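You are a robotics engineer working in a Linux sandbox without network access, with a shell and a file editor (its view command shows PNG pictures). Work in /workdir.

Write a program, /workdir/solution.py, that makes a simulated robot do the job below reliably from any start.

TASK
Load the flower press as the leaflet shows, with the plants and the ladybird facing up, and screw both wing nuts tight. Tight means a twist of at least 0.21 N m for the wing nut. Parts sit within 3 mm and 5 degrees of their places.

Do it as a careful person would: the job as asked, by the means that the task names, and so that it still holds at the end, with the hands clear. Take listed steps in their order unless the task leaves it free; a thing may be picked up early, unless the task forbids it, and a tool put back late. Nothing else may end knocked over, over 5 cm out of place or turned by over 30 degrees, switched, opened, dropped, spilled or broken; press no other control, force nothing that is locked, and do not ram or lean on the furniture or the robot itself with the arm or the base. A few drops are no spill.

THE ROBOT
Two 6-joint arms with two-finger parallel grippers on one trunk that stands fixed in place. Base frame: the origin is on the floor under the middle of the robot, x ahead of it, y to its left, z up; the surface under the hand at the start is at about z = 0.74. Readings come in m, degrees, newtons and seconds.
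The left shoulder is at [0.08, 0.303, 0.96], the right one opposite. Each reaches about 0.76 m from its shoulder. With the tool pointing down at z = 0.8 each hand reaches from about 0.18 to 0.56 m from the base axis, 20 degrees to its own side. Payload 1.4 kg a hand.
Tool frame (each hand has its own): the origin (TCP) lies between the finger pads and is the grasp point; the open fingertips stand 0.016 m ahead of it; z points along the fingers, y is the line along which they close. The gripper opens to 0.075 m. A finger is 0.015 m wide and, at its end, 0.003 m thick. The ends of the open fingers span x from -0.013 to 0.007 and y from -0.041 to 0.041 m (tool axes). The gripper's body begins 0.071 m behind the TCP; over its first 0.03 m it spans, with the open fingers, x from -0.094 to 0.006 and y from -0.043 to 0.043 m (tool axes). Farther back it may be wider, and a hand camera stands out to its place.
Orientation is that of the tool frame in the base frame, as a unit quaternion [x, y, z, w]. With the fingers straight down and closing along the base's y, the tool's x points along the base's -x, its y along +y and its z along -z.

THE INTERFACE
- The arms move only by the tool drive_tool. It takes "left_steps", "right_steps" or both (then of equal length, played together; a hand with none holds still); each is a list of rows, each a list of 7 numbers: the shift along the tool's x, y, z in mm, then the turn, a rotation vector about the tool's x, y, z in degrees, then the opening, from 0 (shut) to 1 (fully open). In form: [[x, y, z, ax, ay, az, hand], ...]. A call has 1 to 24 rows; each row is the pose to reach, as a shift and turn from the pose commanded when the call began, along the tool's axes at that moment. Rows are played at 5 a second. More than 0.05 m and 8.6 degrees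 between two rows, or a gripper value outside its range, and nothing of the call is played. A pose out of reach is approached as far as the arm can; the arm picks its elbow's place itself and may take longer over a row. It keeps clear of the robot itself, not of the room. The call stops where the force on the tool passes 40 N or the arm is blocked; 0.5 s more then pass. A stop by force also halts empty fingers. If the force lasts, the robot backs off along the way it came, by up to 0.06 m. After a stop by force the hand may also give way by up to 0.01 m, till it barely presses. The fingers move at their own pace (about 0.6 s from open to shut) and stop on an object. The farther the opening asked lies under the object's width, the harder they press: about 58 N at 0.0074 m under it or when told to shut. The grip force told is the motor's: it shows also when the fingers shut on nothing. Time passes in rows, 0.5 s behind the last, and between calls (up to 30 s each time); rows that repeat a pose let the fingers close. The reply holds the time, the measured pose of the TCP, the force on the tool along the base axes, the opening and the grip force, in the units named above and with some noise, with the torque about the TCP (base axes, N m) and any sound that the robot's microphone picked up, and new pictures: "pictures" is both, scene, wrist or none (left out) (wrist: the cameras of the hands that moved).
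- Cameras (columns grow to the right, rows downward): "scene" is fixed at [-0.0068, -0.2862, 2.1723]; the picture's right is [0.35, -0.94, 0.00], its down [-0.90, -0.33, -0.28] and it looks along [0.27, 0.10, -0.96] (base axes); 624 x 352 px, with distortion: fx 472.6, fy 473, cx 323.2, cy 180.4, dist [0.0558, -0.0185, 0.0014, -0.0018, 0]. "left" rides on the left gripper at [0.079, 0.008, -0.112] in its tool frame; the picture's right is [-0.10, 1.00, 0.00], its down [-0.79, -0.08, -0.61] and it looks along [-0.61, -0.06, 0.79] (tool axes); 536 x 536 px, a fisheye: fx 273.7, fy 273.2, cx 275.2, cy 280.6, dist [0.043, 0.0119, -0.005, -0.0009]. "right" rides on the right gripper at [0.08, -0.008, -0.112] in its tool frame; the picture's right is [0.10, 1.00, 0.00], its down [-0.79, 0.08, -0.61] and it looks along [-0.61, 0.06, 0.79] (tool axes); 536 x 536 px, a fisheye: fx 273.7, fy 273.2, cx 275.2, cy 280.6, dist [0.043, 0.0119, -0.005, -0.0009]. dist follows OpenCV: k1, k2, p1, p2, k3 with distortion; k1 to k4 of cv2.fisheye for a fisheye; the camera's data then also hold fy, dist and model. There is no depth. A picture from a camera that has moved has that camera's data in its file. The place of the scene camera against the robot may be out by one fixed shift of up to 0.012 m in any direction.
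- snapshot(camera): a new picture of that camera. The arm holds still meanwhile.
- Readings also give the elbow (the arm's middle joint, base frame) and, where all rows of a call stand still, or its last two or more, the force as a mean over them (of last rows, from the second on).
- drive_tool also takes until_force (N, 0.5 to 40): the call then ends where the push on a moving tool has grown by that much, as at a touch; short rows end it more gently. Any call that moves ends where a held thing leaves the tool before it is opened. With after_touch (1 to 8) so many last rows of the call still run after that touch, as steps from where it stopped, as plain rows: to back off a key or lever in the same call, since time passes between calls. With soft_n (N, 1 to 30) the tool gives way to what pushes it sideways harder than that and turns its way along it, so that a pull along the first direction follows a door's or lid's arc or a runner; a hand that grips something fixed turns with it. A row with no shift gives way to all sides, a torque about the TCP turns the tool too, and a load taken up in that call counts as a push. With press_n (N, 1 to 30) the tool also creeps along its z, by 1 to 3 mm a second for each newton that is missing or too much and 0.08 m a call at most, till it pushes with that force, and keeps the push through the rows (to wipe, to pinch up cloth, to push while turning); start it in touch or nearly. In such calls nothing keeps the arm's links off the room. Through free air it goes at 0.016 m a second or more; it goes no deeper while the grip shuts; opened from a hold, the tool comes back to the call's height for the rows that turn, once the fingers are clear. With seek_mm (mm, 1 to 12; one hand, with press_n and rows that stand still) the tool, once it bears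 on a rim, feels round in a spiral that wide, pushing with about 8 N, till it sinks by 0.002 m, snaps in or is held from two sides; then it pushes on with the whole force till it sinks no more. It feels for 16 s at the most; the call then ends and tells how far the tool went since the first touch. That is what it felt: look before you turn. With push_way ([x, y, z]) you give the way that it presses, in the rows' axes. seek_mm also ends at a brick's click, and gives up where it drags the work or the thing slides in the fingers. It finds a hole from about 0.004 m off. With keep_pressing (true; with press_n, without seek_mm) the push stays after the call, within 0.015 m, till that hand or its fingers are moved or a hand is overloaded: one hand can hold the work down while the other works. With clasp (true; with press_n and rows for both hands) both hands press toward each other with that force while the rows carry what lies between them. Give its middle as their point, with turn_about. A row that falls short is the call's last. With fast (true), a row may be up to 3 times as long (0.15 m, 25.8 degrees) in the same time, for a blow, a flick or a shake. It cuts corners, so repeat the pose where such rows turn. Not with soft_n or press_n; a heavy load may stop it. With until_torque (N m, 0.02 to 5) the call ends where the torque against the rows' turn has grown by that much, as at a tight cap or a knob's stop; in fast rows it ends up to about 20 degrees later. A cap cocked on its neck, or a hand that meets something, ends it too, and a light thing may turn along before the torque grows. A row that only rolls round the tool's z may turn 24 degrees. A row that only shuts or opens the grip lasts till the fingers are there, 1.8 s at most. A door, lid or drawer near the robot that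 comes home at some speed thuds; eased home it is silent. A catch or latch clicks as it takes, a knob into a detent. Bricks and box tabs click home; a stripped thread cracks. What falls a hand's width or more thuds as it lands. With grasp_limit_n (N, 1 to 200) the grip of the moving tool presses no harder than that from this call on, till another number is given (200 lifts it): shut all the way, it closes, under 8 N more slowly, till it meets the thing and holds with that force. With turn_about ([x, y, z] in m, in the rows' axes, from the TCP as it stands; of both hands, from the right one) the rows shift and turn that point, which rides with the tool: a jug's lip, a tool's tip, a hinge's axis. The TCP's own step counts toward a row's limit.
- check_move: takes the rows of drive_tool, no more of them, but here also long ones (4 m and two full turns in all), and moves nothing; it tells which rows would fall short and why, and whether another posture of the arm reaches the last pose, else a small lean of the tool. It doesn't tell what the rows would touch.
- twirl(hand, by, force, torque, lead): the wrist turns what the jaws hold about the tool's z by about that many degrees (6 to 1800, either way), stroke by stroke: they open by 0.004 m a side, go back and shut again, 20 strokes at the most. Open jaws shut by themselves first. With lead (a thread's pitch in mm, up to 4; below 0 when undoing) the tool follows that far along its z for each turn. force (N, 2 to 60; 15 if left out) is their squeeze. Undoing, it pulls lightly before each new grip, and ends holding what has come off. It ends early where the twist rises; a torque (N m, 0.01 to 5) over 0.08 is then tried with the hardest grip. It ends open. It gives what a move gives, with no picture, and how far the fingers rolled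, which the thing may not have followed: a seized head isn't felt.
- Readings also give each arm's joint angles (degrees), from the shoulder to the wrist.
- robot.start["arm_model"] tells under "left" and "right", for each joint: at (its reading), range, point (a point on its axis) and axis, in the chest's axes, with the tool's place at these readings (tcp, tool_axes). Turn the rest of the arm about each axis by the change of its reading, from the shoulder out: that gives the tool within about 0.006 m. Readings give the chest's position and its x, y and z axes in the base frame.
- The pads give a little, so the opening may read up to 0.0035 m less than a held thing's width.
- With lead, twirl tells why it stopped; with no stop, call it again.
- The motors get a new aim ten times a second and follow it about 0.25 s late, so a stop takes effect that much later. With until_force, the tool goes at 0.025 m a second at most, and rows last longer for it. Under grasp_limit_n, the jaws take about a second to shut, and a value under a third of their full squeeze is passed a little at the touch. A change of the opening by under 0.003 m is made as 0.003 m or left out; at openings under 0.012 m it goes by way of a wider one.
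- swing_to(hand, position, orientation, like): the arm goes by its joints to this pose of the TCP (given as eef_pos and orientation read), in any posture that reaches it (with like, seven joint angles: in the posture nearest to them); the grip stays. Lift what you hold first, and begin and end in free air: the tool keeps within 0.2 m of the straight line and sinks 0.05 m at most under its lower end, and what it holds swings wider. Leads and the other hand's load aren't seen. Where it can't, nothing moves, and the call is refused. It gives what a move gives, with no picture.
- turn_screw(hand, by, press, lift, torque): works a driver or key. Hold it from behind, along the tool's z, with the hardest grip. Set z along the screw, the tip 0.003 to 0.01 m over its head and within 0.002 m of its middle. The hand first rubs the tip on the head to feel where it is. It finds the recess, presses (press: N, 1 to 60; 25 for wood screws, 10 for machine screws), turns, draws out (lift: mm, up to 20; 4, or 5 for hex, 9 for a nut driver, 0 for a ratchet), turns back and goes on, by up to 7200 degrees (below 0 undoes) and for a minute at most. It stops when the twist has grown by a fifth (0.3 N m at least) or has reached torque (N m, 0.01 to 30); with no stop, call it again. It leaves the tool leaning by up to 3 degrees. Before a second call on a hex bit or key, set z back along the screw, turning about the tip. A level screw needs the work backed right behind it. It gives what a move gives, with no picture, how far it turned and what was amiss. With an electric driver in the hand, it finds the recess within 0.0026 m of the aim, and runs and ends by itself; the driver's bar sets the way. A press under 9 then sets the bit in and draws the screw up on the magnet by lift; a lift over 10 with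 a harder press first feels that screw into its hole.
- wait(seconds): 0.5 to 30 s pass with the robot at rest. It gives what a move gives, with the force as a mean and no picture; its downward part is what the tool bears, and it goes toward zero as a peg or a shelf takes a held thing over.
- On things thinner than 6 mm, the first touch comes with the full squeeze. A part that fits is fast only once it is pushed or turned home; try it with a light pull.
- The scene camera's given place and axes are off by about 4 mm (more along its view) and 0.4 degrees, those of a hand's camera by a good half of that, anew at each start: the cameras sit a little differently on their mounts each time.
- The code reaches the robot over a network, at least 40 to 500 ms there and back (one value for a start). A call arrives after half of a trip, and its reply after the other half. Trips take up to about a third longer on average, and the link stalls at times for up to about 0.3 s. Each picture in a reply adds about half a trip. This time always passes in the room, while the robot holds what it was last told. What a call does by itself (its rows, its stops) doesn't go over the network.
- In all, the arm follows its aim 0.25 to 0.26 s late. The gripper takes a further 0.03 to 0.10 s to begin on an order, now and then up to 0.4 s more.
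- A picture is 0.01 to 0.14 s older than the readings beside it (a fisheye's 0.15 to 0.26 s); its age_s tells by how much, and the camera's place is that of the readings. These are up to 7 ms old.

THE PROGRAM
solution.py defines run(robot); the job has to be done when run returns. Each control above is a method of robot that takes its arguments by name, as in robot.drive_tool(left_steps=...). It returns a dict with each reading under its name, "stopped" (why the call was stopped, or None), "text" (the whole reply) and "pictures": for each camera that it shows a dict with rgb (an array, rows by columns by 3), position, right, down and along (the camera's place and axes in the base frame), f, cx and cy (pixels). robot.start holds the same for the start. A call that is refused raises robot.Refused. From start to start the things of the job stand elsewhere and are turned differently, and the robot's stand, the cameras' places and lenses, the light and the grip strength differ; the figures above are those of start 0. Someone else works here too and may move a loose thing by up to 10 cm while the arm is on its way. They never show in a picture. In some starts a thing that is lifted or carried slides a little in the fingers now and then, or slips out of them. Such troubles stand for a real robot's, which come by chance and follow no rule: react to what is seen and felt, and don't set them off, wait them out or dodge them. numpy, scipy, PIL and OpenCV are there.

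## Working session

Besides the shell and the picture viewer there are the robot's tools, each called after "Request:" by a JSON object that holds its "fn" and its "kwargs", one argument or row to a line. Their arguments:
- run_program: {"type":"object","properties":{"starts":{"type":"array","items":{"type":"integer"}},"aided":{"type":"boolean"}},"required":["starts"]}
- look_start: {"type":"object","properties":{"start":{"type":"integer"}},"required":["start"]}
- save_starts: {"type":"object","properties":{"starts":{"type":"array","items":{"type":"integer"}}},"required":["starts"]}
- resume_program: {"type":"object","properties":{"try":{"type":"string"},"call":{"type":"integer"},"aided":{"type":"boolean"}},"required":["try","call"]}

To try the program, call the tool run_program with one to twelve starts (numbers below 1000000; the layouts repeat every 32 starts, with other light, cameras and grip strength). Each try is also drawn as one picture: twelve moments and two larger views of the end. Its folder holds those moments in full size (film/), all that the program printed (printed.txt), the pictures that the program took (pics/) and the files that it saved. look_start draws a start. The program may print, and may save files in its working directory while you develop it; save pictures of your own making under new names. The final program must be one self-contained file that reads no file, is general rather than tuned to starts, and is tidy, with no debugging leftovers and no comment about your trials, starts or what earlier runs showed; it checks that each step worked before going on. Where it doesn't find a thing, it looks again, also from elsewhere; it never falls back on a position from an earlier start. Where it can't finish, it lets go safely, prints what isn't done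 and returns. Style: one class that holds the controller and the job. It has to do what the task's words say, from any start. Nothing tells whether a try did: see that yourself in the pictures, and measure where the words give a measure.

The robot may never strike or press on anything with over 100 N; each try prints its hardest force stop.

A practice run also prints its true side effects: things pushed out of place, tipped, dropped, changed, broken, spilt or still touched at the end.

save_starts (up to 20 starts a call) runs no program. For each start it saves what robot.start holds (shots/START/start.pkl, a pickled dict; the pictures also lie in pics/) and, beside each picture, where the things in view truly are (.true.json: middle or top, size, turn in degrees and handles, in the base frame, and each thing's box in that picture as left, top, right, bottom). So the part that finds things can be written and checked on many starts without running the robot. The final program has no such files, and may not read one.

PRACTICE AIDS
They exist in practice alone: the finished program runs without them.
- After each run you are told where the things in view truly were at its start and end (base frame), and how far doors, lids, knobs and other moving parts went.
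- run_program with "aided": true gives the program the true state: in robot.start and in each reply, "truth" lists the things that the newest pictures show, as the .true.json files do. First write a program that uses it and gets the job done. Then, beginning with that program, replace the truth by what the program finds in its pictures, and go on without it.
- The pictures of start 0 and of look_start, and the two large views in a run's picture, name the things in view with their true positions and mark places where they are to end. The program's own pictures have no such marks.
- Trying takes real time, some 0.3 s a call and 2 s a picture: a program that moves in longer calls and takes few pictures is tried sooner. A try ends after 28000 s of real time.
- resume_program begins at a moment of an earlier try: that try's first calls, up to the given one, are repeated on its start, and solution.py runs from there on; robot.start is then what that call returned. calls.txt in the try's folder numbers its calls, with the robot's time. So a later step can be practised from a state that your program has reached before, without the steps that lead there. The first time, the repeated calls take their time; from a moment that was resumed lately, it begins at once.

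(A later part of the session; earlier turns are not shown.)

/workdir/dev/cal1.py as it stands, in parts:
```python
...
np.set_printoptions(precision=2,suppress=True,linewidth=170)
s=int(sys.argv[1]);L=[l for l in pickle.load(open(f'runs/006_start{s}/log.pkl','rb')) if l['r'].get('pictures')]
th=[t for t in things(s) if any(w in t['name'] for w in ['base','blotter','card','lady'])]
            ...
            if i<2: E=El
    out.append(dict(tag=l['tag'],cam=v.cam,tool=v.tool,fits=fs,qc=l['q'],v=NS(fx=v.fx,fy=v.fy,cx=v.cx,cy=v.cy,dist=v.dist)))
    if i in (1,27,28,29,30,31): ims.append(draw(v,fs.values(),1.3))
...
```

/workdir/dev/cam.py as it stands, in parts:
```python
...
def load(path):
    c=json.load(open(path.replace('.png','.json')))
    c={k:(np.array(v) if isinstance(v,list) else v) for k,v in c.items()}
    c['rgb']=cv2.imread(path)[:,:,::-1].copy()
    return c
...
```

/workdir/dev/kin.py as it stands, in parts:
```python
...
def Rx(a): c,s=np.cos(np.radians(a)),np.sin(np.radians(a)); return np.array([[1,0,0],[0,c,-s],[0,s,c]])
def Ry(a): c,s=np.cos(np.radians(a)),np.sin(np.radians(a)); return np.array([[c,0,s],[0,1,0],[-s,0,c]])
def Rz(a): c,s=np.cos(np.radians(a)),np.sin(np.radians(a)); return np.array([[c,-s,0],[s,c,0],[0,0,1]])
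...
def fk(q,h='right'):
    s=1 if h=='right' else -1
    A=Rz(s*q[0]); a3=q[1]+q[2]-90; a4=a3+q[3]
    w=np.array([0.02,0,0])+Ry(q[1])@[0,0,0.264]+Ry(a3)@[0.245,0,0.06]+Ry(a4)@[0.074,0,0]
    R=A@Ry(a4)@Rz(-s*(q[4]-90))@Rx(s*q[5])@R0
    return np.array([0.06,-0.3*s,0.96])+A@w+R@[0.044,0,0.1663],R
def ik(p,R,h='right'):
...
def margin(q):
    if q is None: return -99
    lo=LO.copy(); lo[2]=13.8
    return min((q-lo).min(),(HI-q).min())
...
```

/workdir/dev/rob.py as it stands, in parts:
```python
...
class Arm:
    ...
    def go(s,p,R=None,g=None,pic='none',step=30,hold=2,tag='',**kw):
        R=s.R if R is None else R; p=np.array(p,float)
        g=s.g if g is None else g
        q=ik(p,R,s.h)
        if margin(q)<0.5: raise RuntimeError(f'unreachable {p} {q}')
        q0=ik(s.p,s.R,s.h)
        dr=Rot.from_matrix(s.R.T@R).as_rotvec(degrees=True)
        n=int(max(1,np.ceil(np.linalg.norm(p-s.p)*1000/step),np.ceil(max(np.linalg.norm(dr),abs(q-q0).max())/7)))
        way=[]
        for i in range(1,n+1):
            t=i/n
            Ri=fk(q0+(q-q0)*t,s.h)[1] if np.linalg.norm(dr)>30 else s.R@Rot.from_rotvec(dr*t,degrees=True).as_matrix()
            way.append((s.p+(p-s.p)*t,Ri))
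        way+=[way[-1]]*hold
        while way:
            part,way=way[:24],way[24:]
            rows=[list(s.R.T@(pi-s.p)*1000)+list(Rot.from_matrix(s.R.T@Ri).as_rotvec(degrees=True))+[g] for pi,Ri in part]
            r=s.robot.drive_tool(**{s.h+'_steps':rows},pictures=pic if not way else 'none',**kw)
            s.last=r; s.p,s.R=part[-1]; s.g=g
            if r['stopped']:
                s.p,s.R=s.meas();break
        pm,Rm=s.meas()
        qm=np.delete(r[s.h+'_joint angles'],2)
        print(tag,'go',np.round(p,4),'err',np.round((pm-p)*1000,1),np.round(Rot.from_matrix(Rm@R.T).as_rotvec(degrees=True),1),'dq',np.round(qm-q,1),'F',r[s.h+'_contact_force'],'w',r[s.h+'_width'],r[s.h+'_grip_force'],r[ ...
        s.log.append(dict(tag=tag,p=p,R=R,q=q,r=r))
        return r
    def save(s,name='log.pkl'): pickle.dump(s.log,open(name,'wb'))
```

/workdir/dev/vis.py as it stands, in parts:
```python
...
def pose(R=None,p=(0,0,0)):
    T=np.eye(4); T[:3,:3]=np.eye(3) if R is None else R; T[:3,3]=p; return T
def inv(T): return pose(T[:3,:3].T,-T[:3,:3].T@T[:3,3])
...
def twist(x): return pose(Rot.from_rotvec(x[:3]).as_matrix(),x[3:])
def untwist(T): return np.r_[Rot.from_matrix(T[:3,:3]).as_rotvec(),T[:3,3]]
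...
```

View /workdir/view/a.jpg

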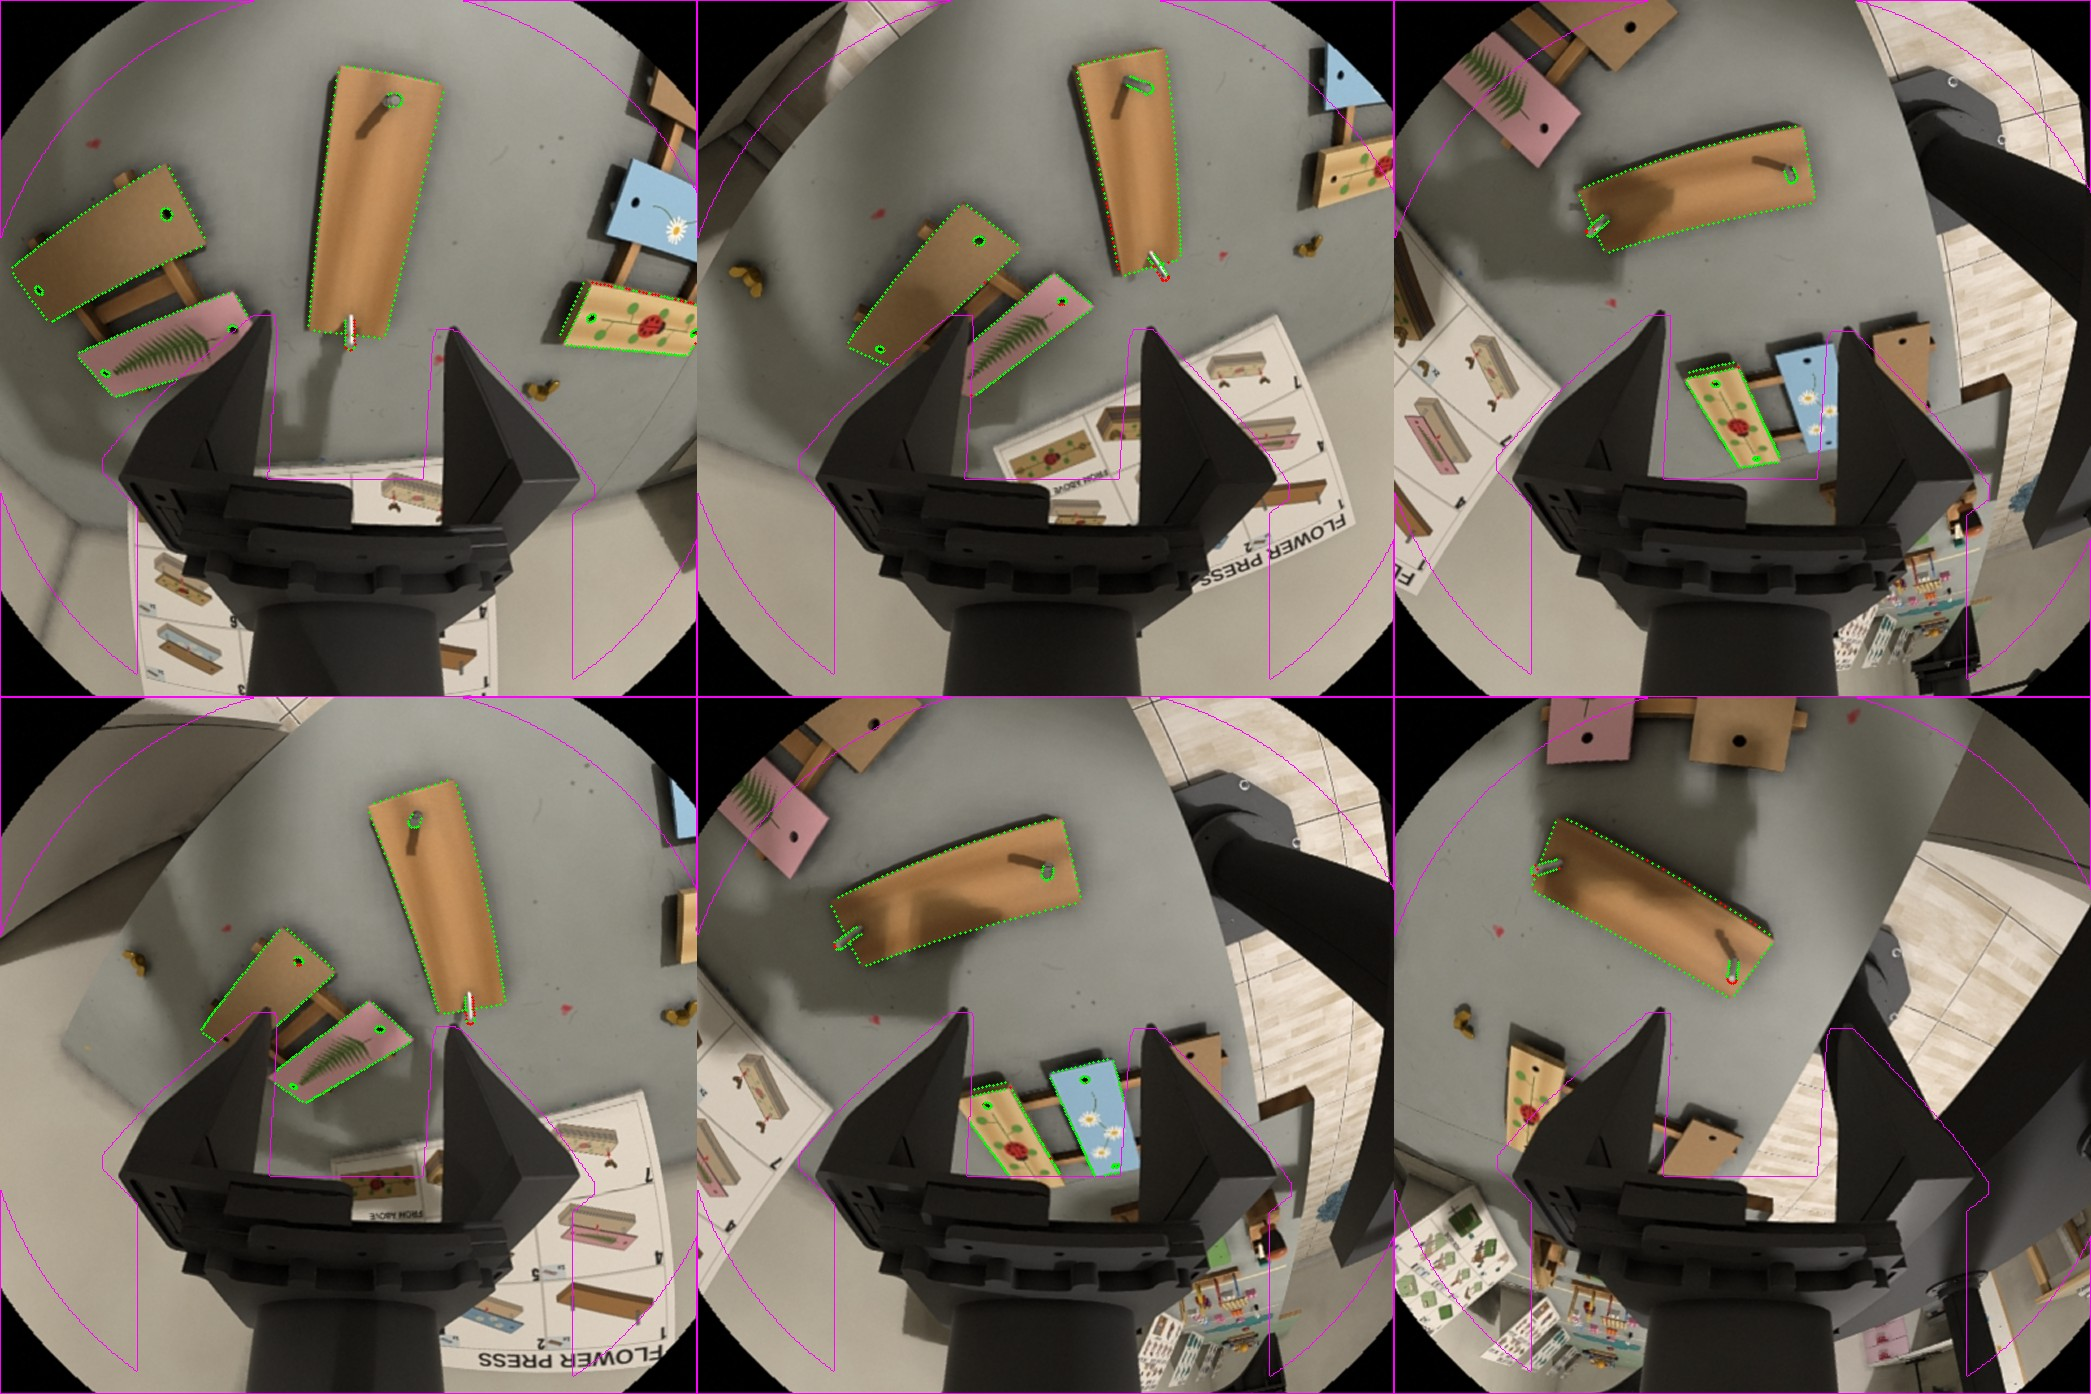

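```bash
cd /workdir; cat > dev/cal2.py <<'E'
import sys,pickle;sys.path.insert(0,'dev')
from vis import *
from scipy.optimize import least_squares
np.set_printoptions(precision=2,suppress=True,linewidth=190)
def joints(q):
    A=Rz(q[0]); a3=q[1]+q[2]-90; a4=a3+q[3]
    o=np.array([0.06,-0.3,0.96]);p2=o+A@[.02,0,0];p3=p2+A@Ry(q[1])@[0,0,0.264];p4=p3+A@Ry(a3)@[0.245,0,0.06];w=p4+A@Ry(a4)@[0.074,0,0]
    p,R=fk(q)
    return np.array([o,p2,p3,p4,w,w]),np.array([[0,0,1],A[:,1],A[:,1],A[:,1],-(A@Ry(a4))[:,2],R[:,2]]),p,R
def grav(q):
    P,A,p,R=joints(q)
    ms=[(1.0,(P[1]+P[2])/2,1),(1.0,(P[2]+P[3])/2,2),(.45,P[3]*.3+P[4]*.7,3),(.4,P[4],4),(.6,P[4]+R[:,2]*.08,5)]
    return np.array([sum(np.cross(c-P[j],[0,0,-9.81*m])@A[j] for m,c,k in ms if k>=j) for j in range(6)])
for s in (0,3,28):
  th,out=pickle.load(open(f'view/cal{s}.pkl','rb'))
  M0=np.mean([inv(o['tool'])@o['cam'] for o in out],0);U,_,Vt=np.linalg.svd(M0[:3,:3]);M0[:3,:3]=U@Vt
  for o in out:
    T=o['cam']@inv(M0);o['q']=ik(T[:3,3],T[:3,:3]);o['g']=grav(o['q']);o['e']=o['qc']-o['q']
    o['S']={k:np.linalg.cholesky(f.H).T for k,f in o['fits'].items()}
  gm=np.mean([o['g'] for o in out],0);qm=np.mean([o['q'] for o in out],0)
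  for name,use in [('mount',[0,0,0,0]),('off',[1,0,0,0]),('off+grav',[1,1,0,0]),('off+grav+back',[1,1,1,0]),('all',[1,1,1,1])]:
    def camT(x,o):
        dq=x[0:6]*use[0]+x[6:12]*o['g']*use[1]+x[12:18]*np.clip(o['e']/[.3,1,.7,.5,.6,.4],-1,1)*use[2]+x[18:24]*np.radians(o['q']-qm)*use[3]
        p,R=fk(o['q']+dq);return pose(R,p)@M0@twist(x[24:30]*[.01745,.01745,.01745,.001,.001,.001])
    def obj(x,k): return pose(Rz(th[k]['yaw']+x[32+3*k]),[th[k]['centre'][0]+x[30+3*k]/1e3,th[k]['centre'][1]+x[31+3*k]/1e3,.74])
    def res(x):
        r=[x[:24]/5,x[24:27]/3,x[27:30]/5,x[30:]/.4]
        for o in out:
            C=inv(camT(x,o))
            for k,f in o['fits'].items(): r.append(o['S'][k]@untwist(inv(f.T)@C@obj(x,k))/3)
        return np.concatenate(r)
    so=least_squares(res,np.zeros(30+3*len(th)),loss='soft_l1',max_nfev=25);x=so.x
    kb=[k for k,t in enumerate(th) if 'base' in t['name']][0]
    d=np.array([untwist(inv(o['fits'][kb].T)@inv(camT(x,o))@obj(x,kb))*[57.3,57.3,57.3,1e3,1e3,1e3] for o in out if kb in o['fits']])
    print(s,name,'cost %.0f'%so.cost,'base resid rms',np.sqrt((d**2).mean(0)))
    if use[0]: print('    off',x[:6],'grav',x[6:12]*use[1],'back',x[12:18]*use[2],'gain',x[18:24]*use[3],'mount',x[24:30])
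    if name=='off+grav' and s==0: print(d[1:26])
E
time python3 dev/cal2.py
```

```text
0 mount cost 3080 base resid rms [0.93 1.72 0.51 2.05 2.24 3.22]
0 off cost 1821 base resid rms [0.61 0.5  0.38 1.41 1.47 1.24]
    off [-0.36  0.    0.97 -3.33 -1.48 -3.19] grav [-0. -0.  0.  0. -0. -0.] back [ 0. -0. -0. -0. -0.  0.] gain [0. 0. 0. 0. 0. 0.] mount [-0.5  -0.03 -0.13 -1.15  2.19 -4.36]
0 off+grav cost 1705 base resid rms [0.73 0.57 0.36 1.44 1.48 1.1 ]
    off [-0.41 -4.17  3.23 -3.44 -1.47 -3.1 ] grav [ 0.    0.22 -0.06  0.74  3.38  0.  ] back [-0.  0.  0. -0.  0.  0.] gain [ 0.  0. -0. -0. -0. -0.] mount [-0.45 -0.02 -0.11 -1.16 -0.65  1.37]
[[ 0.38 -0.4  -0.14  1.41  1.81  0.52]
 [ 0.03 -0.1  -0.12 -0.19  0.78 -0.  ]
 [ 0.18 -0.21  0.26  0.31 -1.39 -0.01]
 [ 0.52  0.07  0.15  0.12 -0.53 -0.18]
 [ 0.19 -0.1  -0.41 -0.81  2.34  0.11]
 [ 0.25  0.13 -0.01 -0.9   0.13  0.98]
 [ 0.53 -0.52  0.03  1.91  0.71 -3.01]
 [ 0.59 -0.6  -0.03  1.17  0.92 -2.14]
 [ 0.02  0.17  0.03 -1.82 -0.12  1.97]
 [ 0.47  0.06 -0.   -1.6  -0.06  0.79]
 [ 0.25 -0.05 -0.09 -0.02  0.71 -0.08]
 [ 0.33  0.06 -0.06  0.17  0.52  0.16]
 [ 0.19 -0.04 -0.02 -0.82  0.19  0.33]
 [ 0.13  0.56  0.01 -4.68 -1.07 -0.73]
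 [ 0.44 -0.82  0.01  3.74  0.95  0.7 ]
 [ 0.98 -0.64  0.03  2.79  0.85  0.98]
 [ 0.3   0.43 -0.   -2.85 -0.54 -0.49]
 [-0.5  -0.11  0.04  0.44 -2.95  0.21]
 [ 0.73  0.13 -0.1  -1.13  2.79  0.03]
 [ 1.11  0.03  0.08 -0.83  2.87 -0.2 ]
 [-0.24 -0.31  0.14  0.67 -3.06  0.51]
 [ 0.61  0.04  0.63 -0.05  0.45 -0.18]
 [ 0.17 -0.11 -0.71  0.28 -1.7   0.1 ]
 [ 0.14 -0.19 -0.63  0.01 -1.78 -0.1 ]
 [ 0.18 -0.1   0.56 -0.24  0.13 -0.06]]
0 off+grav+back cost 1164 base resid rms [0.68 0.57 0.23 1.08 0.97 0.92]
    off [-0.34 -3.96  4.26 -4.24 -1.46 -3.19] grav [-0.    0.24 -0.23  0.6   0.29  0.  ] back [-0.15 -0.13 -0.11 -0.22 -0.26 -0.36] gain [-0.  0. -0.  0.  0. -0.] mount [-0.3  -0.11 -0.05 -1.37  1.94 -0.69]
0 all cost 1090 base resid rms [0.66 0.53 0.29 1.12 0.87 1.  ]
    off [-0.4  -4.51  3.97 -3.78 -1.4  -3.03] grav [ 0.    0.27 -0.16  0.22 18.74  0.  ] back [-0.16 -0.13 -0.1  -0.23 -0.27 -0.4 ] gain [ 0.86 -0.08 -0.12 -0.51  8.29  0.15] mount [-0.37 -0.14 -0.13 -1.22  0.14  0.33]
3 mount cost 1837 base resid rms [0.67 0.67 0.38 1.88 1.31 1.26]
3 off cost 1555 base resid rms [0.6  0.53 0.35 1.47 1.19 0.74]
    off [-0.64 -0.19  1.43 -1.18 -1.09  0.57] grav [-0. -0.  0.  0.  0. -0.] back [ 0.  0.  0. -0.  0.  0.] gain [-0.  0. -0.  0.  0. -0.] mount [ 0.41 -0.41  0.78 -0.82  4.5  -5.73]
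3 off+grav cost 1523 base resid rms [0.62 0.51 0.34 1.44 1.2  0.66]
    off [-0.63 -0.7   0.92 -0.37 -1.12  0.66] grav [-0.    0.02 -0.01  0.64  1.8  -0.  ] back [-0.  0. -0. -0.  0.  0.] gain [ 0.  0.  0. -0. -0.  0.] mount [ 0.21 -0.45  0.71 -0.73  0.79 -2.5 ]
3 off+grav+back cost 957 base resid rms [0.61 0.47 0.19 1.05 0.7  0.57]
    off [-0.72 -0.43  1.09 -0.39 -1.25  0.9 ] grav [ 0.    0.01 -0.08  0.33  0.35 -0.  ] back [-0.17 -0.07 -0.07 -0.2  -0.21 -0.32] gain [ 0. -0.  0. -0. -0. -0.] mount [ 0.32 -0.55  0.63 -0.63  1.7  -2.53]
3 all cost 917 base resid rms [0.6  0.45 0.21 1.05 0.69 0.55]
    off [-0.64 -2.2   0.02  0.23 -1.18  0.81] grav [ 0.    0.28 -0.02  0.07  1.21  0.  ] back [-0.15 -0.07 -0.07 -0.2  -0.2  -0.34] gain [-0.63 -1.39  0.4  -0.25  0.11  0.17] mount [ 0.29 -0.51  0.68 -0.7   0.86 -1.39]
28 mount cost 1452 base resid rms [0.95 0.56 0.28 1.86 1.59 1.7 ]
28 off cost 964 base resid rms [0.71 0.42 0.27 1.55 1.2  1.09]
    off [-0.58  0.24  0.61 -1.   -1.39  0.26] grav [ 0. -0.  0. -0.  0. -0.] back [ 0. -0.  0.  0. -0. -0.] gain [-0. -0.  0.  0. -0.  0.] mount [ 0.09  0.1   0.17  0.05  2.14 -4.62]
28 off+grav cost 923 base resid rms [0.63 0.4  0.26 1.54 1.16 1.06]
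    off [-0.57 -1.    1.34 -0.13 -1.32  0.29] grav [-0.    0.05 -0.21  1.07  2.85  0.  ] back [-0. -0. -0.  0.  0.  0.] gain [-0.  0. -0.  0. -0. -0.] mount [-0.09  0.11  0.13  0.14 -2.57  0.54]
28 off+grav+back cost 574 base resid rms [0.71 0.35 0.14 1.02 0.89 0.92]
    off [-0.66 -0.73  1.18 -0.18 -1.43  0.28] grav [-0.    0.07 -0.24  0.99  0.89  0.  ] back [-0.17 -0.09 -0.05 -0.14 -0.19 -0.25] gain [-0.  0. -0. -0. -0.  0.] mount [ 0.02  0.11  0.06  0.19 -0.75 -0.37]
28 all cost 541 base resid rms [0.68 0.38 0.16 1.   0.83 0.89]
    off [-0.65 -2.46  2.22 -0.57 -1.38  0.28] grav [-0.    0.28 -0.41  1.61  3.88 -0.  ] back [-0.16 -0.09 -0.06 -0.14 -0.2  -0.27] gain [-0.39 -0.85  0.48  1.01  1.52  0.13] mount [ 0.    0.12  0.04  0.2   0.29 -1.54]
real	2m13.283s
user	2m26.591s
sys	0m0.286s
```

```bash
cd /workdir; cat > dev/cal3.py <<'E'
import sys,pickle;sys.path.insert(0,'dev')
from vis import *
np.set_printoptions(precision=2,suppress=True,linewidth=190,floatmode='fixed',sign=' ')
for s,mount in ((0,[-0.3,-0.11,-0.05,-1.37,1.5,-0.69]),):
  th,out=pickle.load(open(f'view/cal{s}.pkl','rb'))
  M0=np.mean([inv(o['tool'])@o['cam'] for o in out],0);U,_,Vt=np.linalg.svd(M0[:3,:3]);M0[:3,:3]=U@Vt
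  M=M0@twist(np.array(mount)*[.01745,.01745,.01745,.001,.001,.001])
  kb=[k for k,t in enumerate(th) if 'base' in t['name']][0]
  W={k:pose(Rz(t['yaw']),[*t['centre'][:2],.74]) for k,t in enumerate(th)}
  def camfit(o):
    C=W[kb]@inv(o['fits'][kb].T)
    for it in range(3):
      def res(x): return np.concatenate([np.linalg.cholesky(f.H).T@untwist(inv(f.T)@inv(C@twist(x))@W[k]) for k,f in o['fits'].items()])
      r=res(np.zeros(6));J=np.stack([(res(e*1e-6)-r)/1e-6 for e in np.eye(6)],1);C=C@twist(-np.linalg.lstsq(J,r,rcond=None)[0])
    return C
  out=[o for o in out if kb in o['fits']]
  for it in range(12):
    Cs=[camfit(o) for o in out]
    for k in W:
      if k==kb: continue
      H=np.zeros((6,6));b=np.zeros(6)
      for o,C in zip(out,Cs):
        if k in o['fits']: f=o['fits'][k];H+=f.H;b+=f.H@untwist(inv(W[k])@C@f.T)
      i=[2,3,4];x=np.zeros(6)
      if H[2,2]>0: x[i]=1.5*np.linalg.solve(H[np.ix_(i,i)],b[i]);W[k]=W[k]@twist(x)
  D_=[]
  for o,C in zip(out,Cs):
    T=o['cam']@inv(M0);q=ik(T[:3,3],T[:3,:3]);T=C@inv(M);D_.append((o['tag'],o['qc']-q,ik(T[:3,3],T[:3,:3])-q))
  m=np.mean([d[2] for d in D_],0);print(m)
  for t,e,d in D_[:40]: print(t.ljust(5),'e',e,'true-read',d-m)
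E
python3 dev/cal3.py
```

```text
[-0.30 -2.59  4.20 -4.49 -1.50 -3.16]
far   e [ 0.23  0.94 -0.82 -0.01  0.07  0.63] true-read [-0.23 -0.31  0.47 -0.16  0.00 -0.27]
far   e [ 0.25  0.73  0.39 -0.46  0.09  0.55] true-read [-0.25  0.04  0.10  0.17 -0.01 -0.11]
hyst0 e [ 0.01  0.78  0.25 -0.18  0.16  0.29] true-read [-0.11  0.10  0.02 -0.07  0.07 -0.02]
hyst0 e [-0.17  0.78  0.25 -0.19  0.06  0.17] true-read [ 0.17  0.10  0.03 -0.11 -0.05 -0.09]
hyst0 e [ 0.09  0.76  0.27 -0.18  0.07  0.12] true-read [ 0.05  0.02  0.17 -0.23 -0.01 -0.12]
hyst0 e [-0.12  0.75  0.28 -0.20  0.06  0.18] true-read [-0.44  0.05  0.09 -0.15 -0.04 -0.07]
hyst1 e [-0.02  0.77  0.39 -0.31  0.10  0.19] true-read [-0.08 -0.07  0.16 -0.32 -0.01 -0.08]
hyst1 e [ 0.00 -1.34  0.26 -0.13  0.12  0.19] true-read [-0.04  0.65  0.01 -0.08  0.03 -0.07]
hyst1 e [-0.09 -0.48  0.04  0.09  0.08  0.17] true-read [-0.12  0.48 -0.07  0.04 -0.01 -0.07]
hyst1 e [-0.04  1.31 -0.13  0.06  0.09  0.13] true-read [-0.08 -0.17 -0.08 -0.08 -0.02 -0.12]
hyst2 e [-0.02  1.04  0.56  0.07  0.10  0.18] true-read [-0.08  0.12 -0.29 -0.05 -0.02 -0.09]
hyst2 e [-0.09  0.66 -0.28 -0.23  0.09  0.16] true-read [-0.14  0.00  0.20 -0.22 -0.02 -0.10]
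hyst2 e [-0.08  0.56 -0.70 -0.04  0.08  0.20] true-read [-0.11 -0.14  0.36 -0.20 -0.00 -0.04]
hyst2 e [-0.05  0.65  0.59 -0.06  0.08  0.12] true-read [-0.11  0.06  0.00 -0.14 -0.03 -0.10]
hyst3 e [ 0.01  0.68  0.41  0.49  0.12  0.17] true-read [-0.04  0.11  0.01 -0.90  0.01 -0.04]
hyst3 e [ 0.00  0.71  0.37 -0.29  0.09  0.13] true-read [-0.03  0.12 -0.00  0.57  0.01 -0.05]
hyst3 e [ 0.00  0.64  0.45 -0.87  0.10  0.13] true-read [-0.03  0.07  0.05  0.44  0.02 -0.03]
hyst3 e [ 0.01  0.68  0.41  0.52  0.12  0.13] true-read [-0.03  0.08  0.06 -0.59  0.04 -0.04]
hyst4 e [ 0.01  0.68  0.44  0.38  0.91  0.13] true-read [-0.04 -0.00  0.21 -0.29 -0.71 -0.07]
hyst4 e [-0.04  0.67  0.40  0.10 -0.81  0.12] true-read [-0.10  0.05  0.09 -0.18  0.52 -0.08]
hyst4 e [ 0.01  0.67  0.46  0.05 -0.81  0.12] true-read [-0.01  0.11  0.02 -0.10  0.71 -0.05]
hyst4 e [ 0.02  0.68  0.40  0.06  0.80  0.13] true-read [-0.02  0.06  0.07 -0.11 -0.65 -0.06]
hyst5 e [ 0.02  0.69  0.44  0.02  0.75  0.79] true-read [-0.00  0.12  0.03 -0.09 -0.02 -0.62]
hyst5 e [ 0.07  0.67  0.38  0.04  0.67 -0.57] true-read [ 0.03  0.01  0.15 -0.19 -0.07  0.73]
hyst5 e [ 0.09  0.74  0.30  0.02  0.63 -0.62] true-read [ 0.05  0.14  0.01 -0.13 -0.05  0.70]
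hyst5 e [ 0.03  0.73  0.30  0.03  0.62  0.62] true-read [-0.01  0.13  0.01 -0.12 -0.06 -0.57]
rand  e [ 0.10 -1.08 -0.30 -0.14  0.71 -0.44] true-read [ 0.22 -0.16  0.40 -0.41  0.04  0.48]
rand  e [-0.24 -0.92  0.84 -1.11 -1.08  0.23] true-read [-0.43  0.58 -1.52  1.38 -0.02 -0.65]
rand  e [ 0.25  1.02 -0.48  0.09  0.75 -0.76] true-read [ 0.13 -0.12 -0.30  0.25 -0.13  0.54]
rand  e [-0.37  0.70  0.27 -0.02  0.95  0.64] true-read [ 0.01  0.21 -0.59  0.31 -0.32 -0.51]
rand  e [ 0.24 -1.37  0.86 -0.71 -0.68 -0.70] true-read [ 0.33  0.42 -0.95  0.75  0.37  0.86]
rand  e [-0.48 -0.85  0.72 -0.74  0.58 -0.58] true-read [ 0.49  0.37 -1.51  1.38  0.01  0.48]
rand  e [-0.37  1.43 -0.81  0.26 -0.46  0.51] true-read [ 0.35 -0.12  0.42 -0.31  0.30 -0.11]
rand  e [-0.47  1.12 -0.05 -0.45  1.12 -0.91] true-read [ 0.21 -1.22  2.55 -1.79 -0.18  0.42]
rand  e [-0.46 -1.35 -0.18  0.15 -0.69 -0.67] true-read [ 0.18 -0.88  1.82 -1.03  0.43  0.23]
rand  e [ 0.34 -1.06  0.89 -0.94 -0.67 -0.65] true-read [-0.00  0.61 -1.66  1.43  0.16  0.40]
rand  e [ 0.31  0.96 -0.38 -0.06  0.63  0.55] true-read [ 0.15 -0.19 -0.07  0.03 -0.01 -0.05]
rand  e [-0.58 -1.11  0.92 -1.16  0.68  0.36] true-read [ 0.38 -0.18 -0.81  0.85  0.07 -0.40]
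rand  e [-0.45  1.48 -1.28  0.65 -0.66 -0.41] true-read [ 0.09  0.39 -0.29  0.05  0.09  0.09]
rand  e [ 0.33 -0.60  0.68 -0.78 -0.57 -0.54] true-read [ 0.25  0.16 -1.76  1.77  0.41  0.71]
```

```bash
cd /workdir; sed -i "s/^        print(tag,'go'/        say(tag,'go'/" dev/rob.py; cat >> dev/rob.py <<'E'
_f=None
def say(*a):
    global _f
    _f=_f or open('log.txt','w')
    print(*a,file=_f,flush=True)
E
cat > solution.py <<'E'
import sys;sys.path.insert(0,'/workdir/dev')
from rob import *
def run(robot):
    a=Arm(robot)
    W='wrist'
    b=[t for t in robot.start['truth'] if t['name']=='flower press base'][0]
    c=np.array(b['centre']);yaw=(b['yaw']+90)%180-90
    def snap(tag,w=0):
        if w: robot.wait(seconds=w)
        r=robot.snapshot(camera='right'); a.log.append(dict(a.log[-1],tag=tag,r=r))
    def goq(q,tag,pic='none',hold=1):
        p,R=fk(q); return a.go(p,R,pic=pic,tag=tag,hold=hold)
    p0=np.array([c[0],c[1],0.84])+Rz(yaw)@[0.02,0,0]
    a.go(p0,Rz(yaw)@D,pic=W,tag='far')
    snap('w',3)
    say(a.log[-1]['r'].keys())
    q0=ik(p0,Rz(yaw)@D)
    for sg in (1,-1):
        goq(q0+sg*np.array([3,-2,2,4,4,4]),'mv',hold=0)
        goq(q0,'mv',pic=W,hold=0)
        snap('s0');snap('s0');snap('w.5',.5);snap('w1',1);snap('w2',2);snap('w5',5)
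    rng=np.random.default_rng(1);n=0
    while n<16:
        y=rng.uniform(-100,100);pt=rng.uniform(-30,15) if n%2 else 0;ro=rng.uniform(-20,20) if n%2 else 0
        R=Rz(y)@Ry(pt)@Rx(ro)@D
        p=np.array([c[0],c[1],rng.uniform(.85,.9)])+Rz(y)@[rng.uniform(0,.05),rng.uniform(-.08,.08),0]
        if margin(ik(p,R))<8 or ik(p,R)[2]<30: continue
        a.go(p,R,tag='rand');snap('rand',2);n+=1
    a.save()
E
```

```text
(no output)
```

Request:
{"fn": "run_program", "kwargs": {
  "starts": [0],
  "aided": true
}}

```text
start 0: the program ran to its end; ended at 148 s after 75 calls; force stops 0; side effects: none; picture: runs/007_start0/film.png
truly, at the start (base frame, m): flower press base middle [0.423, -0.284, 0.762], turned 166.0 degrees; daisy blotter middle [0.424, -0.038, 0.753], turned -100.0 degrees; corrugated card middle [0.411, -0.466, 0.754], turned -79.0 degrees; fern blotter middle [0.5, -0.449, 0.753], turned -79.0 degrees; corrugated card middle [0.335, -0.022, 0.754], turned -100.0 degrees; ladybird board middle [0.512, -0.054, 0.756], turned -100.0 degrees; wing nut middle [0.588, -0.135, 0.747], turned -91.0 degrees; wing nut middle [0.302, -0.557, 0.747], turned -14.0 degrees; stubby screwdriver middle [0.283, 0.271, 0.792], turned 86.0 degrees; cross screw middle [0.283, 0.33, 0.752], turned 110.0 degrees; cross screw middle [0.283, 0.37, 0.752], turned 90.0 degrees; fittings stand middle [0.283, 0.379, 0.758], turned -90.0 degrees; name plate middle [0.283, 0.475, 0.762], turned -90.0 degrees; dinosaur stand middle [0.414, 0.42, 0.748], turned -90.0 degrees; orange rib middle [0.428, 0.185, 0.793], turned 0.0 degrees; tail spike piece middle [0.382, 0.185, 0.768], turned 0.0 degrees
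truly, at the end (base frame, m): flower press base middle [0.423, -0.284, 0.762], turned 166.0 degrees; daisy blotter middle [0.424, -0.038, 0.753], turned -100.0 degrees; corrugated card middle [0.411, -0.466, 0.754], turned -79.0 degrees; fern blotter middle [0.5, -0.449, 0.753], turned -79.0 degrees; corrugated card middle [0.335, -0.022, 0.754], turned -100.0 degrees; ladybird board middle [0.512, -0.054, 0.756], turned -100.0 degrees; wing nut middle [0.588, -0.135, 0.747], turned -91.0 degrees; wing nut middle [0.302, -0.557, 0.747], turned -14.0 degrees; stubby screwdriver middle [0.283, 0.271, 0.792], turned 86.0 degrees; cross screw middle [0.283, 0.33, 0.752], turned 110.0 degrees; cross screw middle [0.283, 0.37, 0.752], turned 90.0 degrees; fittings stand middle [0.283, 0.379, 0.758], turned -90.0 degrees; name plate middle [0.283, 0.475, 0.762], turned -90.0 degrees; drying rest middle [0.424, -0.038, 0.746], turned -100.0 degrees; dinosaur stand middle [0.414, 0.42, 0.748], turned -90.0 degrees; orange rib middle [0.428, 0.185, 0.793], turned 0.0 degrees
```

```bash
cd /workdir; sed -i "s#runs/006_start{s}#runs/{sys.argv[2]}_start{s}#" dev/cal1.py; sed -i "s/out.append(dict(tag=l\['tag'\],/out.append(dict(tag=l['tag']+' %.1f'%l['r']['time'],/" dev/cal1.py; python3 dev/cal1.py 0 007 >/dev/null; sed -i 's/ljust(5)/ljust(10)/' dev/cal3.py; python3 dev/cal3.py; sed -n 2p runs/007_start0/log.txt
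```

```text
[-0.30 -2.59  4.20 -4.49 -1.50 -3.16]
far        e [ 0.23  0.94 -0.82 -0.01  0.07  0.63] true-read [-0.23 -0.31  0.47 -0.16  0.00 -0.27]
far        e [ 0.25  0.73  0.39 -0.46  0.09  0.55] true-read [-0.25  0.04  0.10  0.17 -0.01 -0.11]
hyst0      e [ 0.01  0.78  0.25 -0.18  0.16  0.29] true-read [-0.11  0.10  0.02 -0.07  0.07 -0.02]
hyst0      e [-0.17  0.78  0.25 -0.19  0.06  0.17] true-read [ 0.17  0.10  0.03 -0.11 -0.05 -0.09]
hyst0      e [ 0.09  0.76  0.27 -0.18  0.07  0.12] true-read [ 0.05  0.02  0.17 -0.23 -0.01 -0.12]
hyst0      e [-0.12  0.75  0.28 -0.20  0.06  0.18] true-read [-0.44  0.05  0.09 -0.15 -0.04 -0.07]
hyst1      e [-0.02  0.77  0.39 -0.31  0.10  0.19] true-read [-0.08 -0.07  0.16 -0.32 -0.01 -0.08]
hyst1      e [ 0.00 -1.34  0.26 -0.13  0.12  0.19] true-read [-0.04  0.65  0.01 -0.08  0.03 -0.07]
hyst1      e [-0.09 -0.48  0.04  0.09  0.08  0.17] true-read [-0.12  0.48 -0.07  0.04 -0.01 -0.07]
hyst1      e [-0.04  1.31 -0.13  0.06  0.09  0.13] true-read [-0.08 -0.17 -0.08 -0.08 -0.02 -0.12]
hyst2      e [-0.02  1.04  0.56  0.07  0.10  0.18] true-read [-0.08  0.12 -0.29 -0.05 -0.02 -0.09]
hyst2      e [-0.09  0.66 -0.28 -0.23  0.09  0.16] true-read [-0.14  0.00  0.20 -0.22 -0.02 -0.10]
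hyst2      e [-0.08  0.56 -0.70 -0.04  0.08  0.20] true-read [-0.11 -0.14  0.36 -0.20 -0.00 -0.04]
hyst2      e [-0.05  0.65  0.59 -0.06  0.08  0.12] true-read [-0.11  0.06  0.00 -0.14 -0.03 -0.10]
hyst3      e [ 0.01  0.68  0.41  0.49  0.12  0.17] true-read [-0.04  0.11  0.01 -0.90  0.01 -0.04]
hyst3      e [ 0.00  0.71  0.37 -0.29  0.09  0.13] true-read [-0.03  0.12 -0.00  0.57  0.01 -0.05]
hyst3      e [ 0.00  0.64  0.45 -0.87  0.10  0.13] true-read [-0.03  0.07  0.05  0.44  0.02 -0.03]
hyst3      e [ 0.01  0.68  0.41  0.52  0.12  0.13] true-read [-0.03  0.08  0.06 -0.59  0.04 -0.04]
hyst4      e [ 0.01  0.68  0.44  0.38  0.91  0.13] true-read [-0.04 -0.00  0.21 -0.29 -0.71 -0.07]
hyst4      e [-0.04  0.67  0.40  0.10 -0.81  0.12] true-read [-0.10  0.05  0.09 -0.18  0.52 -0.08]
hyst4      e [ 0.01  0.67  0.46  0.05 -0.81  0.12] true-read [-0.01  0.11  0.02 -0.10  0.71 -0.05]
hyst4      e [ 0.02  0.68  0.40  0.06  0.80  0.13] true-read [-0.02  0.06  0.07 -0.11 -0.65 -0.06]
hyst5      e [ 0.02  0.69  0.44  0.02  0.75  0.79] true-read [-0.00  0.12  0.03 -0.09 -0.02 -0.62]
hyst5      e [ 0.07  0.67  0.38  0.04  0.67 -0.57] true-read [ 0.03  0.01  0.15 -0.19 -0.07  0.73]
hyst5      e [ 0.09  0.74  0.30  0.02  0.63 -0.62] true-read [ 0.05  0.14  0.01 -0.13 -0.05  0.70]
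hyst5      e [ 0.03  0.73  0.30  0.03  0.62  0.62] true-read [-0.01  0.13  0.01 -0.12 -0.06 -0.57]
rand       e [ 0.10 -1.08 -0.30 -0.14  0.71 -0.44] true-read [ 0.22 -0.16  0.40 -0.41  0.04  0.48]
rand       e [-0.24 -0.92  0.84 -1.11 -1.08  0.23] true-read [-0.43  0.58 -1.52  1.38 -0.02 -0.65]
rand       e [ 0.25  1.02 -0.48  0.09  0.75 -0.76] true-read [ 0.13 -0.12 -0.30  0.25 -0.13  0.54]
rand       e [-0.37  0.70  0.27 -0.02  0.95  0.64] true-read [ 0.01  0.21 -0.59  0.31 -0.32 -0.51]
rand       e [ 0.24 -1.37  0.86 -0.71 -0.68 -0.70] true-read [ 0.33  0.42 -0.95  0.75  0.37  0.86]
rand       e [-0.48 -0.85  0.72 -0.74  0.58 -0.58] true-read [ 0.49  0.37 -1.51  1.38  0.01  0.48]
rand       e [-0.37  1.43 -0.81  0.26 -0.46  0.51] true-read [ 0.35 -0.12  0.42 -0.31  0.30 -0.11]
rand       e [-0.47  1.12 -0.05 -0.45  1.12 -0.91] true-read [ 0.21 -1.22  2.55 -1.79 -0.18  0.42]
rand       e [-0.46 -1.35 -0.18  0.15 -0.69 -0.67] true-read [ 0.18 -0.88  1.82 -1.03  0.43  0.23]
rand       e [ 0.34 -1.06  0.89 -0.94 -0.67 -0.65] true-read [-0.00  0.61 -1.66  1.43  0.16  0.40]
rand       e [ 0.31  0.96 -0.38 -0.06  0.63  0.55] true-read [ 0.15 -0.19 -0.07  0.03 -0.01 -0.05]
rand       e [-0.58 -1.11  0.92 -1.16  0.68  0.36] true-read [ 0.38 -0.18 -0.81  0.85  0.07 -0.40]
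rand       e [-0.45  1.48 -1.28  0.65 -0.66 -0.41] true-read [ 0.09  0.39 -0.29  0.05  0.09  0.09]
rand       e [ 0.33 -0.60  0.68 -0.78 -0.57 -0.54] true-read [ 0.25  0.16 -1.76  1.77  0.41  0.71]
dict_keys(['stopped', 'text', 'taken', 'truth', 'pictures'])Traceback (most recent call last):
  File "/workdir/dev/cal1.py", line 8, in <module>
    v=make_view(l['r']);v.grey=np.median(v.chroma[~v.hidden],0);fs={}
  File "/workdir/dev/vis.py", line 29, in make_view
    v.tool=pose(Rot.from_quat(r[h+'_orientation']).as_matrix(),r[h+'_eef_pos'])
                              ~^^^^^^^^^^^^^^^^^^
KeyError: 'right_orientation'
```

```bash
cd /workdir; python3 - <<'E'
import pickle
L=pickle.load(open('runs/007_start0/log.pkl','rb'))
for l in L:
    if 'right_eef_pos' in l['r']: last=l['r']
    else:
        t=l['r']['taken'];l['r']={**last,**l['r']};l['r']['time']=t if isinstance(t,(int,float)) else 0
print(t)
pickle.dump(L,open('runs/007_start0/log.pkl','wb'))
E
python3 dev/cal1.py 0 007 >/dev/null; python3 dev/cal3.py
```

```text
[-0.29 -2.32  3.80 -4.17 -1.45 -3.13]
far 2.3    e [ 0.31  0.72 -0.53 -0.59  0.08  0.77] true-read [-0.28 -0.11  0.38 -0.34 -0.04 -0.30]
w 0.0      e [ 0.31  0.70 -0.50 -0.60  0.08  0.73] true-read [-0.28 -0.12  0.35 -0.31 -0.03 -0.15]
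mv 9.0     e [-0.17  0.74 -0.56 -1.19 -1.16 -1.00] true-read [ 1.86  0.32  0.58  1.71  1.20  1.52]
s0 0.0     e [-0.16  0.72 -0.53 -0.59 -0.68 -0.48] true-read [ 0.04 -0.03  0.20  0.04  0.09  0.08]
s0 0.0     e [-0.15  0.69 -0.50 -0.36 -0.66 -0.42] true-read [ 0.06 -0.12  0.31 -0.24  0.08 -0.02]
w.5 0.0    e [-0.15  0.69 -0.51 -0.35 -0.66 -0.42] true-read [ 0.08 -0.08  0.28 -0.25  0.11  0.01]
w1 0.0     e [-0.15  0.69 -0.51 -0.35 -0.66 -0.42] true-read [ 0.07 -0.10  0.30 -0.27  0.10 -0.01]
w2 0.0     e [-0.15  0.69 -0.51 -0.35 -0.66 -0.42] true-read [ 0.08 -0.06  0.25 -0.23  0.12  0.02]
w5 0.0     e [-0.15  0.69 -0.51 -0.35 -0.66 -0.42] true-read [ 0.06 -0.12  0.33 -0.29  0.09 -0.02]
mv 26.2    e [ 0.16 -0.44  0.31  1.25  1.18  0.97] true-read [-2.10 -0.06  0.09 -2.03 -1.23 -1.65]
s0 0.0     e [ 0.10 -0.42  0.28  0.71  0.65  0.50] true-read [-0.23 -0.00  0.30 -0.41 -0.24 -0.21]
s0 0.0     e [ 0.11 -0.42  0.28  0.71  0.65  0.48] true-read [-0.22 -0.06  0.38 -0.46 -0.17 -0.14]
w.5 0.0    e [ 0.11 -0.42  0.28  0.71  0.64  0.48] true-read [-0.23 -0.08  0.42 -0.49 -0.18 -0.14]
w1 0.0     e [ 0.11 -0.42  0.28  0.71  0.64  0.48] true-read [-0.23 -0.08  0.43 -0.50 -0.18 -0.14]
w2 0.0     e [ 0.11 -0.42  0.28  0.71  0.64  0.48] true-read [-0.22 -0.07  0.40 -0.48 -0.17 -0.14]
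w5 0.0     e [ 0.11 -0.42  0.28  0.71  0.64  0.48] true-read [-0.22 -0.07  0.41 -0.48 -0.17 -0.14]
rand 0.0   e [ 0.19 -1.11 -0.98  0.57  0.61 -0.42] true-read [ 0.20 -0.04  0.19 -0.06  0.09  0.36]
rand 0.0   e [ 0.02 -1.33  0.79 -0.63 -0.47  0.62] true-read [-0.26  0.39 -1.05  0.72 -0.05 -0.46]
rand 0.0   e [ 0.33  1.00 -0.71  0.24  0.81 -0.48] true-read [ 0.12 -0.09 -0.12 -0.02 -0.07  0.24]
rand 0.0   e [-0.30  0.62  0.05  0.25  0.94  0.58] true-read [ 0.03  0.06 -0.26  0.04 -0.28 -0.24]
rand 0.0   e [ 0.27 -1.38  0.55 -0.25 -0.94 -0.63] true-read [ 0.18  0.44 -0.91  0.68  0.12  0.31]
rand 0.0   e [-0.33 -1.02  0.39 -0.14  0.56 -0.41] true-read [ 0.90  0.71 -1.73  1.40  0.42  0.61]
rand 0.0   e [-0.49  1.26 -0.92  0.44 -0.87  0.30] true-read [ 0.31 -0.20  0.55 -0.38  0.20  0.11]
rand 0.0   e [-0.16  1.10 -0.55  0.07  1.07 -0.60] true-read [ 0.20 -1.22  2.61 -1.92 -0.10  0.16]
rand 0.0   e [-0.47 -1.60  0.74 -0.41 -0.66 -0.49] true-read [ 0.14 -0.74  1.51 -0.89  0.11  0.06]
rand 0.0   e [ 0.40 -1.16  0.84 -0.75 -0.82 -0.59] true-read [-0.06  0.14 -0.81  0.65  0.11  0.09]
rand 0.0   e [ 0.43  0.99 -0.76  0.33  0.60  0.24] true-read [ 0.14  0.05 -0.34  0.24  0.02  0.29]
rand 0.0   e [-0.34 -1.42  0.97 -0.97  0.90  0.39] true-read [-0.03  0.71 -2.09  1.87 -0.40 -0.18]
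rand 0.0   e [ 0.41  1.22 -0.98  0.65 -0.64 -0.49] true-read [-0.30 -0.09  0.43 -0.32  0.02 -0.07]
rand 0.0   e [ 0.33 -1.11  0.80 -0.62 -0.73 -0.65] true-read [ 0.30  0.09 -1.50  1.47  0.36  0.37]
rand 0.0   e [-0.32  0.98 -0.79  0.45  0.67  0.62] true-read [-0.11  0.31 -0.74  0.50 -0.19 -0.37]
rand 0.0   e [ 0.29 -1.18  0.64 -0.62 -0.95 -0.54] true-read [ 0.01  0.29 -1.16  1.04  0.28  0.15]
```

```bash
cd /workdir; python3 - <<'E'
s=open('dev/cal2.py').read()
s=s.replace("for s in (0,3,28):","for s in (0,):").replace("  M0=np.mean","  out=[o for i,o in enumerate(out) if i in (1,6,13) or i>=16]\n  M0=np.mean")
s=s.replace("[('mount',[0,0,0,0]),('off',[1,0,0,0]),('off+grav',[1,1,0,0]),('off+grav+back',[1,1,1,0]),('all',[1,1,1,1])]","[('off',[1,0,0,0]),('off+grav',[1,1,0,0]),('off+back',[1,0,1,0]),('off+grav+back',[1,1,1,0]),('all',[1,1,1,1])]").replace("name=='off+grav' and","name=='off+grav+back' and").replace("d[1:26]","d")
open('dev/cal2.py','w').write(s)
E
python3 dev/cal2.py
```

```text
0 off cost 325 base resid rms [0.74 0.53 0.21 0.56 1.16 1.38]
    off [-0.42  0.5  -0.2  -2.19 -1.58 -2.95] grav [ 0. -0.  0. -0.  0.  0.] back [ 0. -0. -0. -0. -0. -0.] gain [-0.  0.  0. -0. -0.  0.] mount [-0.68 -0.11 -0.32 -0.88  0.13 -3.44]
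0 off+grav cost 202 base resid rms [0.79 0.6  0.2  0.63 1.   0.9 ]
    off [-0.29 -3.38  2.35 -3.03 -1.38 -3.08] grav [ 0.    0.2   0.    0.15  3.32 -0.  ] back [ 0.  0.  0.  0. -0.  0.] gain [ 0. -0.  0.  0. -0.  0.] mount [-0.38 -0.09  0.01 -1.36  0.45  0.54]
0 off+back cost 194 base resid rms [0.73 0.43 0.16 0.46 0.4  1.19]
    off [-0.38  0.13  0.13 -2.46 -1.52 -3.03] grav [ 0.  0. -0. -0.  0.  0.] back [-0.17 -0.03 -0.04 -0.02 -0.1  -0.03] gain [-0.  0.  0.  0. -0. -0.] mount [-0.51 -0.13 -0.19 -1.12  0.95 -1.77]
0 off+grav+back cost 109 base resid rms [0.8  0.58 0.16 0.59 0.51 0.85]
    off [-0.22 -4.28  2.38 -3.12 -1.35 -3.16] grav [-0.    0.25  0.07  0.35  2.19 -0.  ] back [-0.16 -0.05 -0.03 -0.03 -0.11 -0.02] gain [-0.  0.  0.  0.  0. -0.] mount [-0.27 -0.1   0.1  -1.55  0.22  2.8 ]
[[ 0.36  0.15  0.03  0.08  0.84  0.06]
 [ 0.15  0.16  0.07  0.26  0.04  0.12]
 [ 0.11  0.22 -0.01 -0.16  0.83 -0.02]
 [-0.04 -0.18 -0.03  0.73 -0.84  1.2 ]
 [ 0.62 -0.44  0.41  0.5   0.81  0.6 ]
 [ 0.56 -0.03  0.01  0.   -0.46 -0.24]
 [ 0.65  0.13 -0.06  0.17 -0.   -0.63]
 [ 0.31 -0.18 -0.13  0.47 -0.57  0.09]
 [ 0.78 -0.53  0.04 -0.13 -0.07  0.02]
 [-0.31  0.36  0.01  0.4  -0.22 -0.03]
 [ 0.52  1.03 -0.07 -0.45  0.35 -1.15]
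 [ 0.45  1.13 -0.32 -0.02  0.77  0.05]
 [ 0.38 -0.13 -0.21 -0.26  0.29 -0.25]
 [ 0.65 -0.12  0.03  0.23 -0.23  0.46]
 [ 2.53 -0.98 -0.2  -0.51  0.12  0.14]
 [-0.39  0.54 -0.02  0.07 -0.06  0.05]
 [ 0.91 -1.34  0.34  1.91  0.75  2.85]
 [ 0.1  -0.07  0.03 -0.65  0.3   0.43]
 [ 1.32 -0.53  0.09  0.74  0.4   1.3 ]]
0 all cost 66 base resid rms [0.84 0.57 0.2  0.56 0.43 1.01]
    off [-0.34 -1.67  2.92 -3.54 -1.51 -3.  ] grav [-0.   -0.1   0.07  0.26 -0.82 -0.  ] back [-0.17 -0.04 -0.02 -0.03 -0.11 -0.04] gain [ 0.69  1.62 -0.59 -0.4  -1.1   0.  ] mount [-0.25 -0.11 -0.1  -1.27  0.51  1.85]
```

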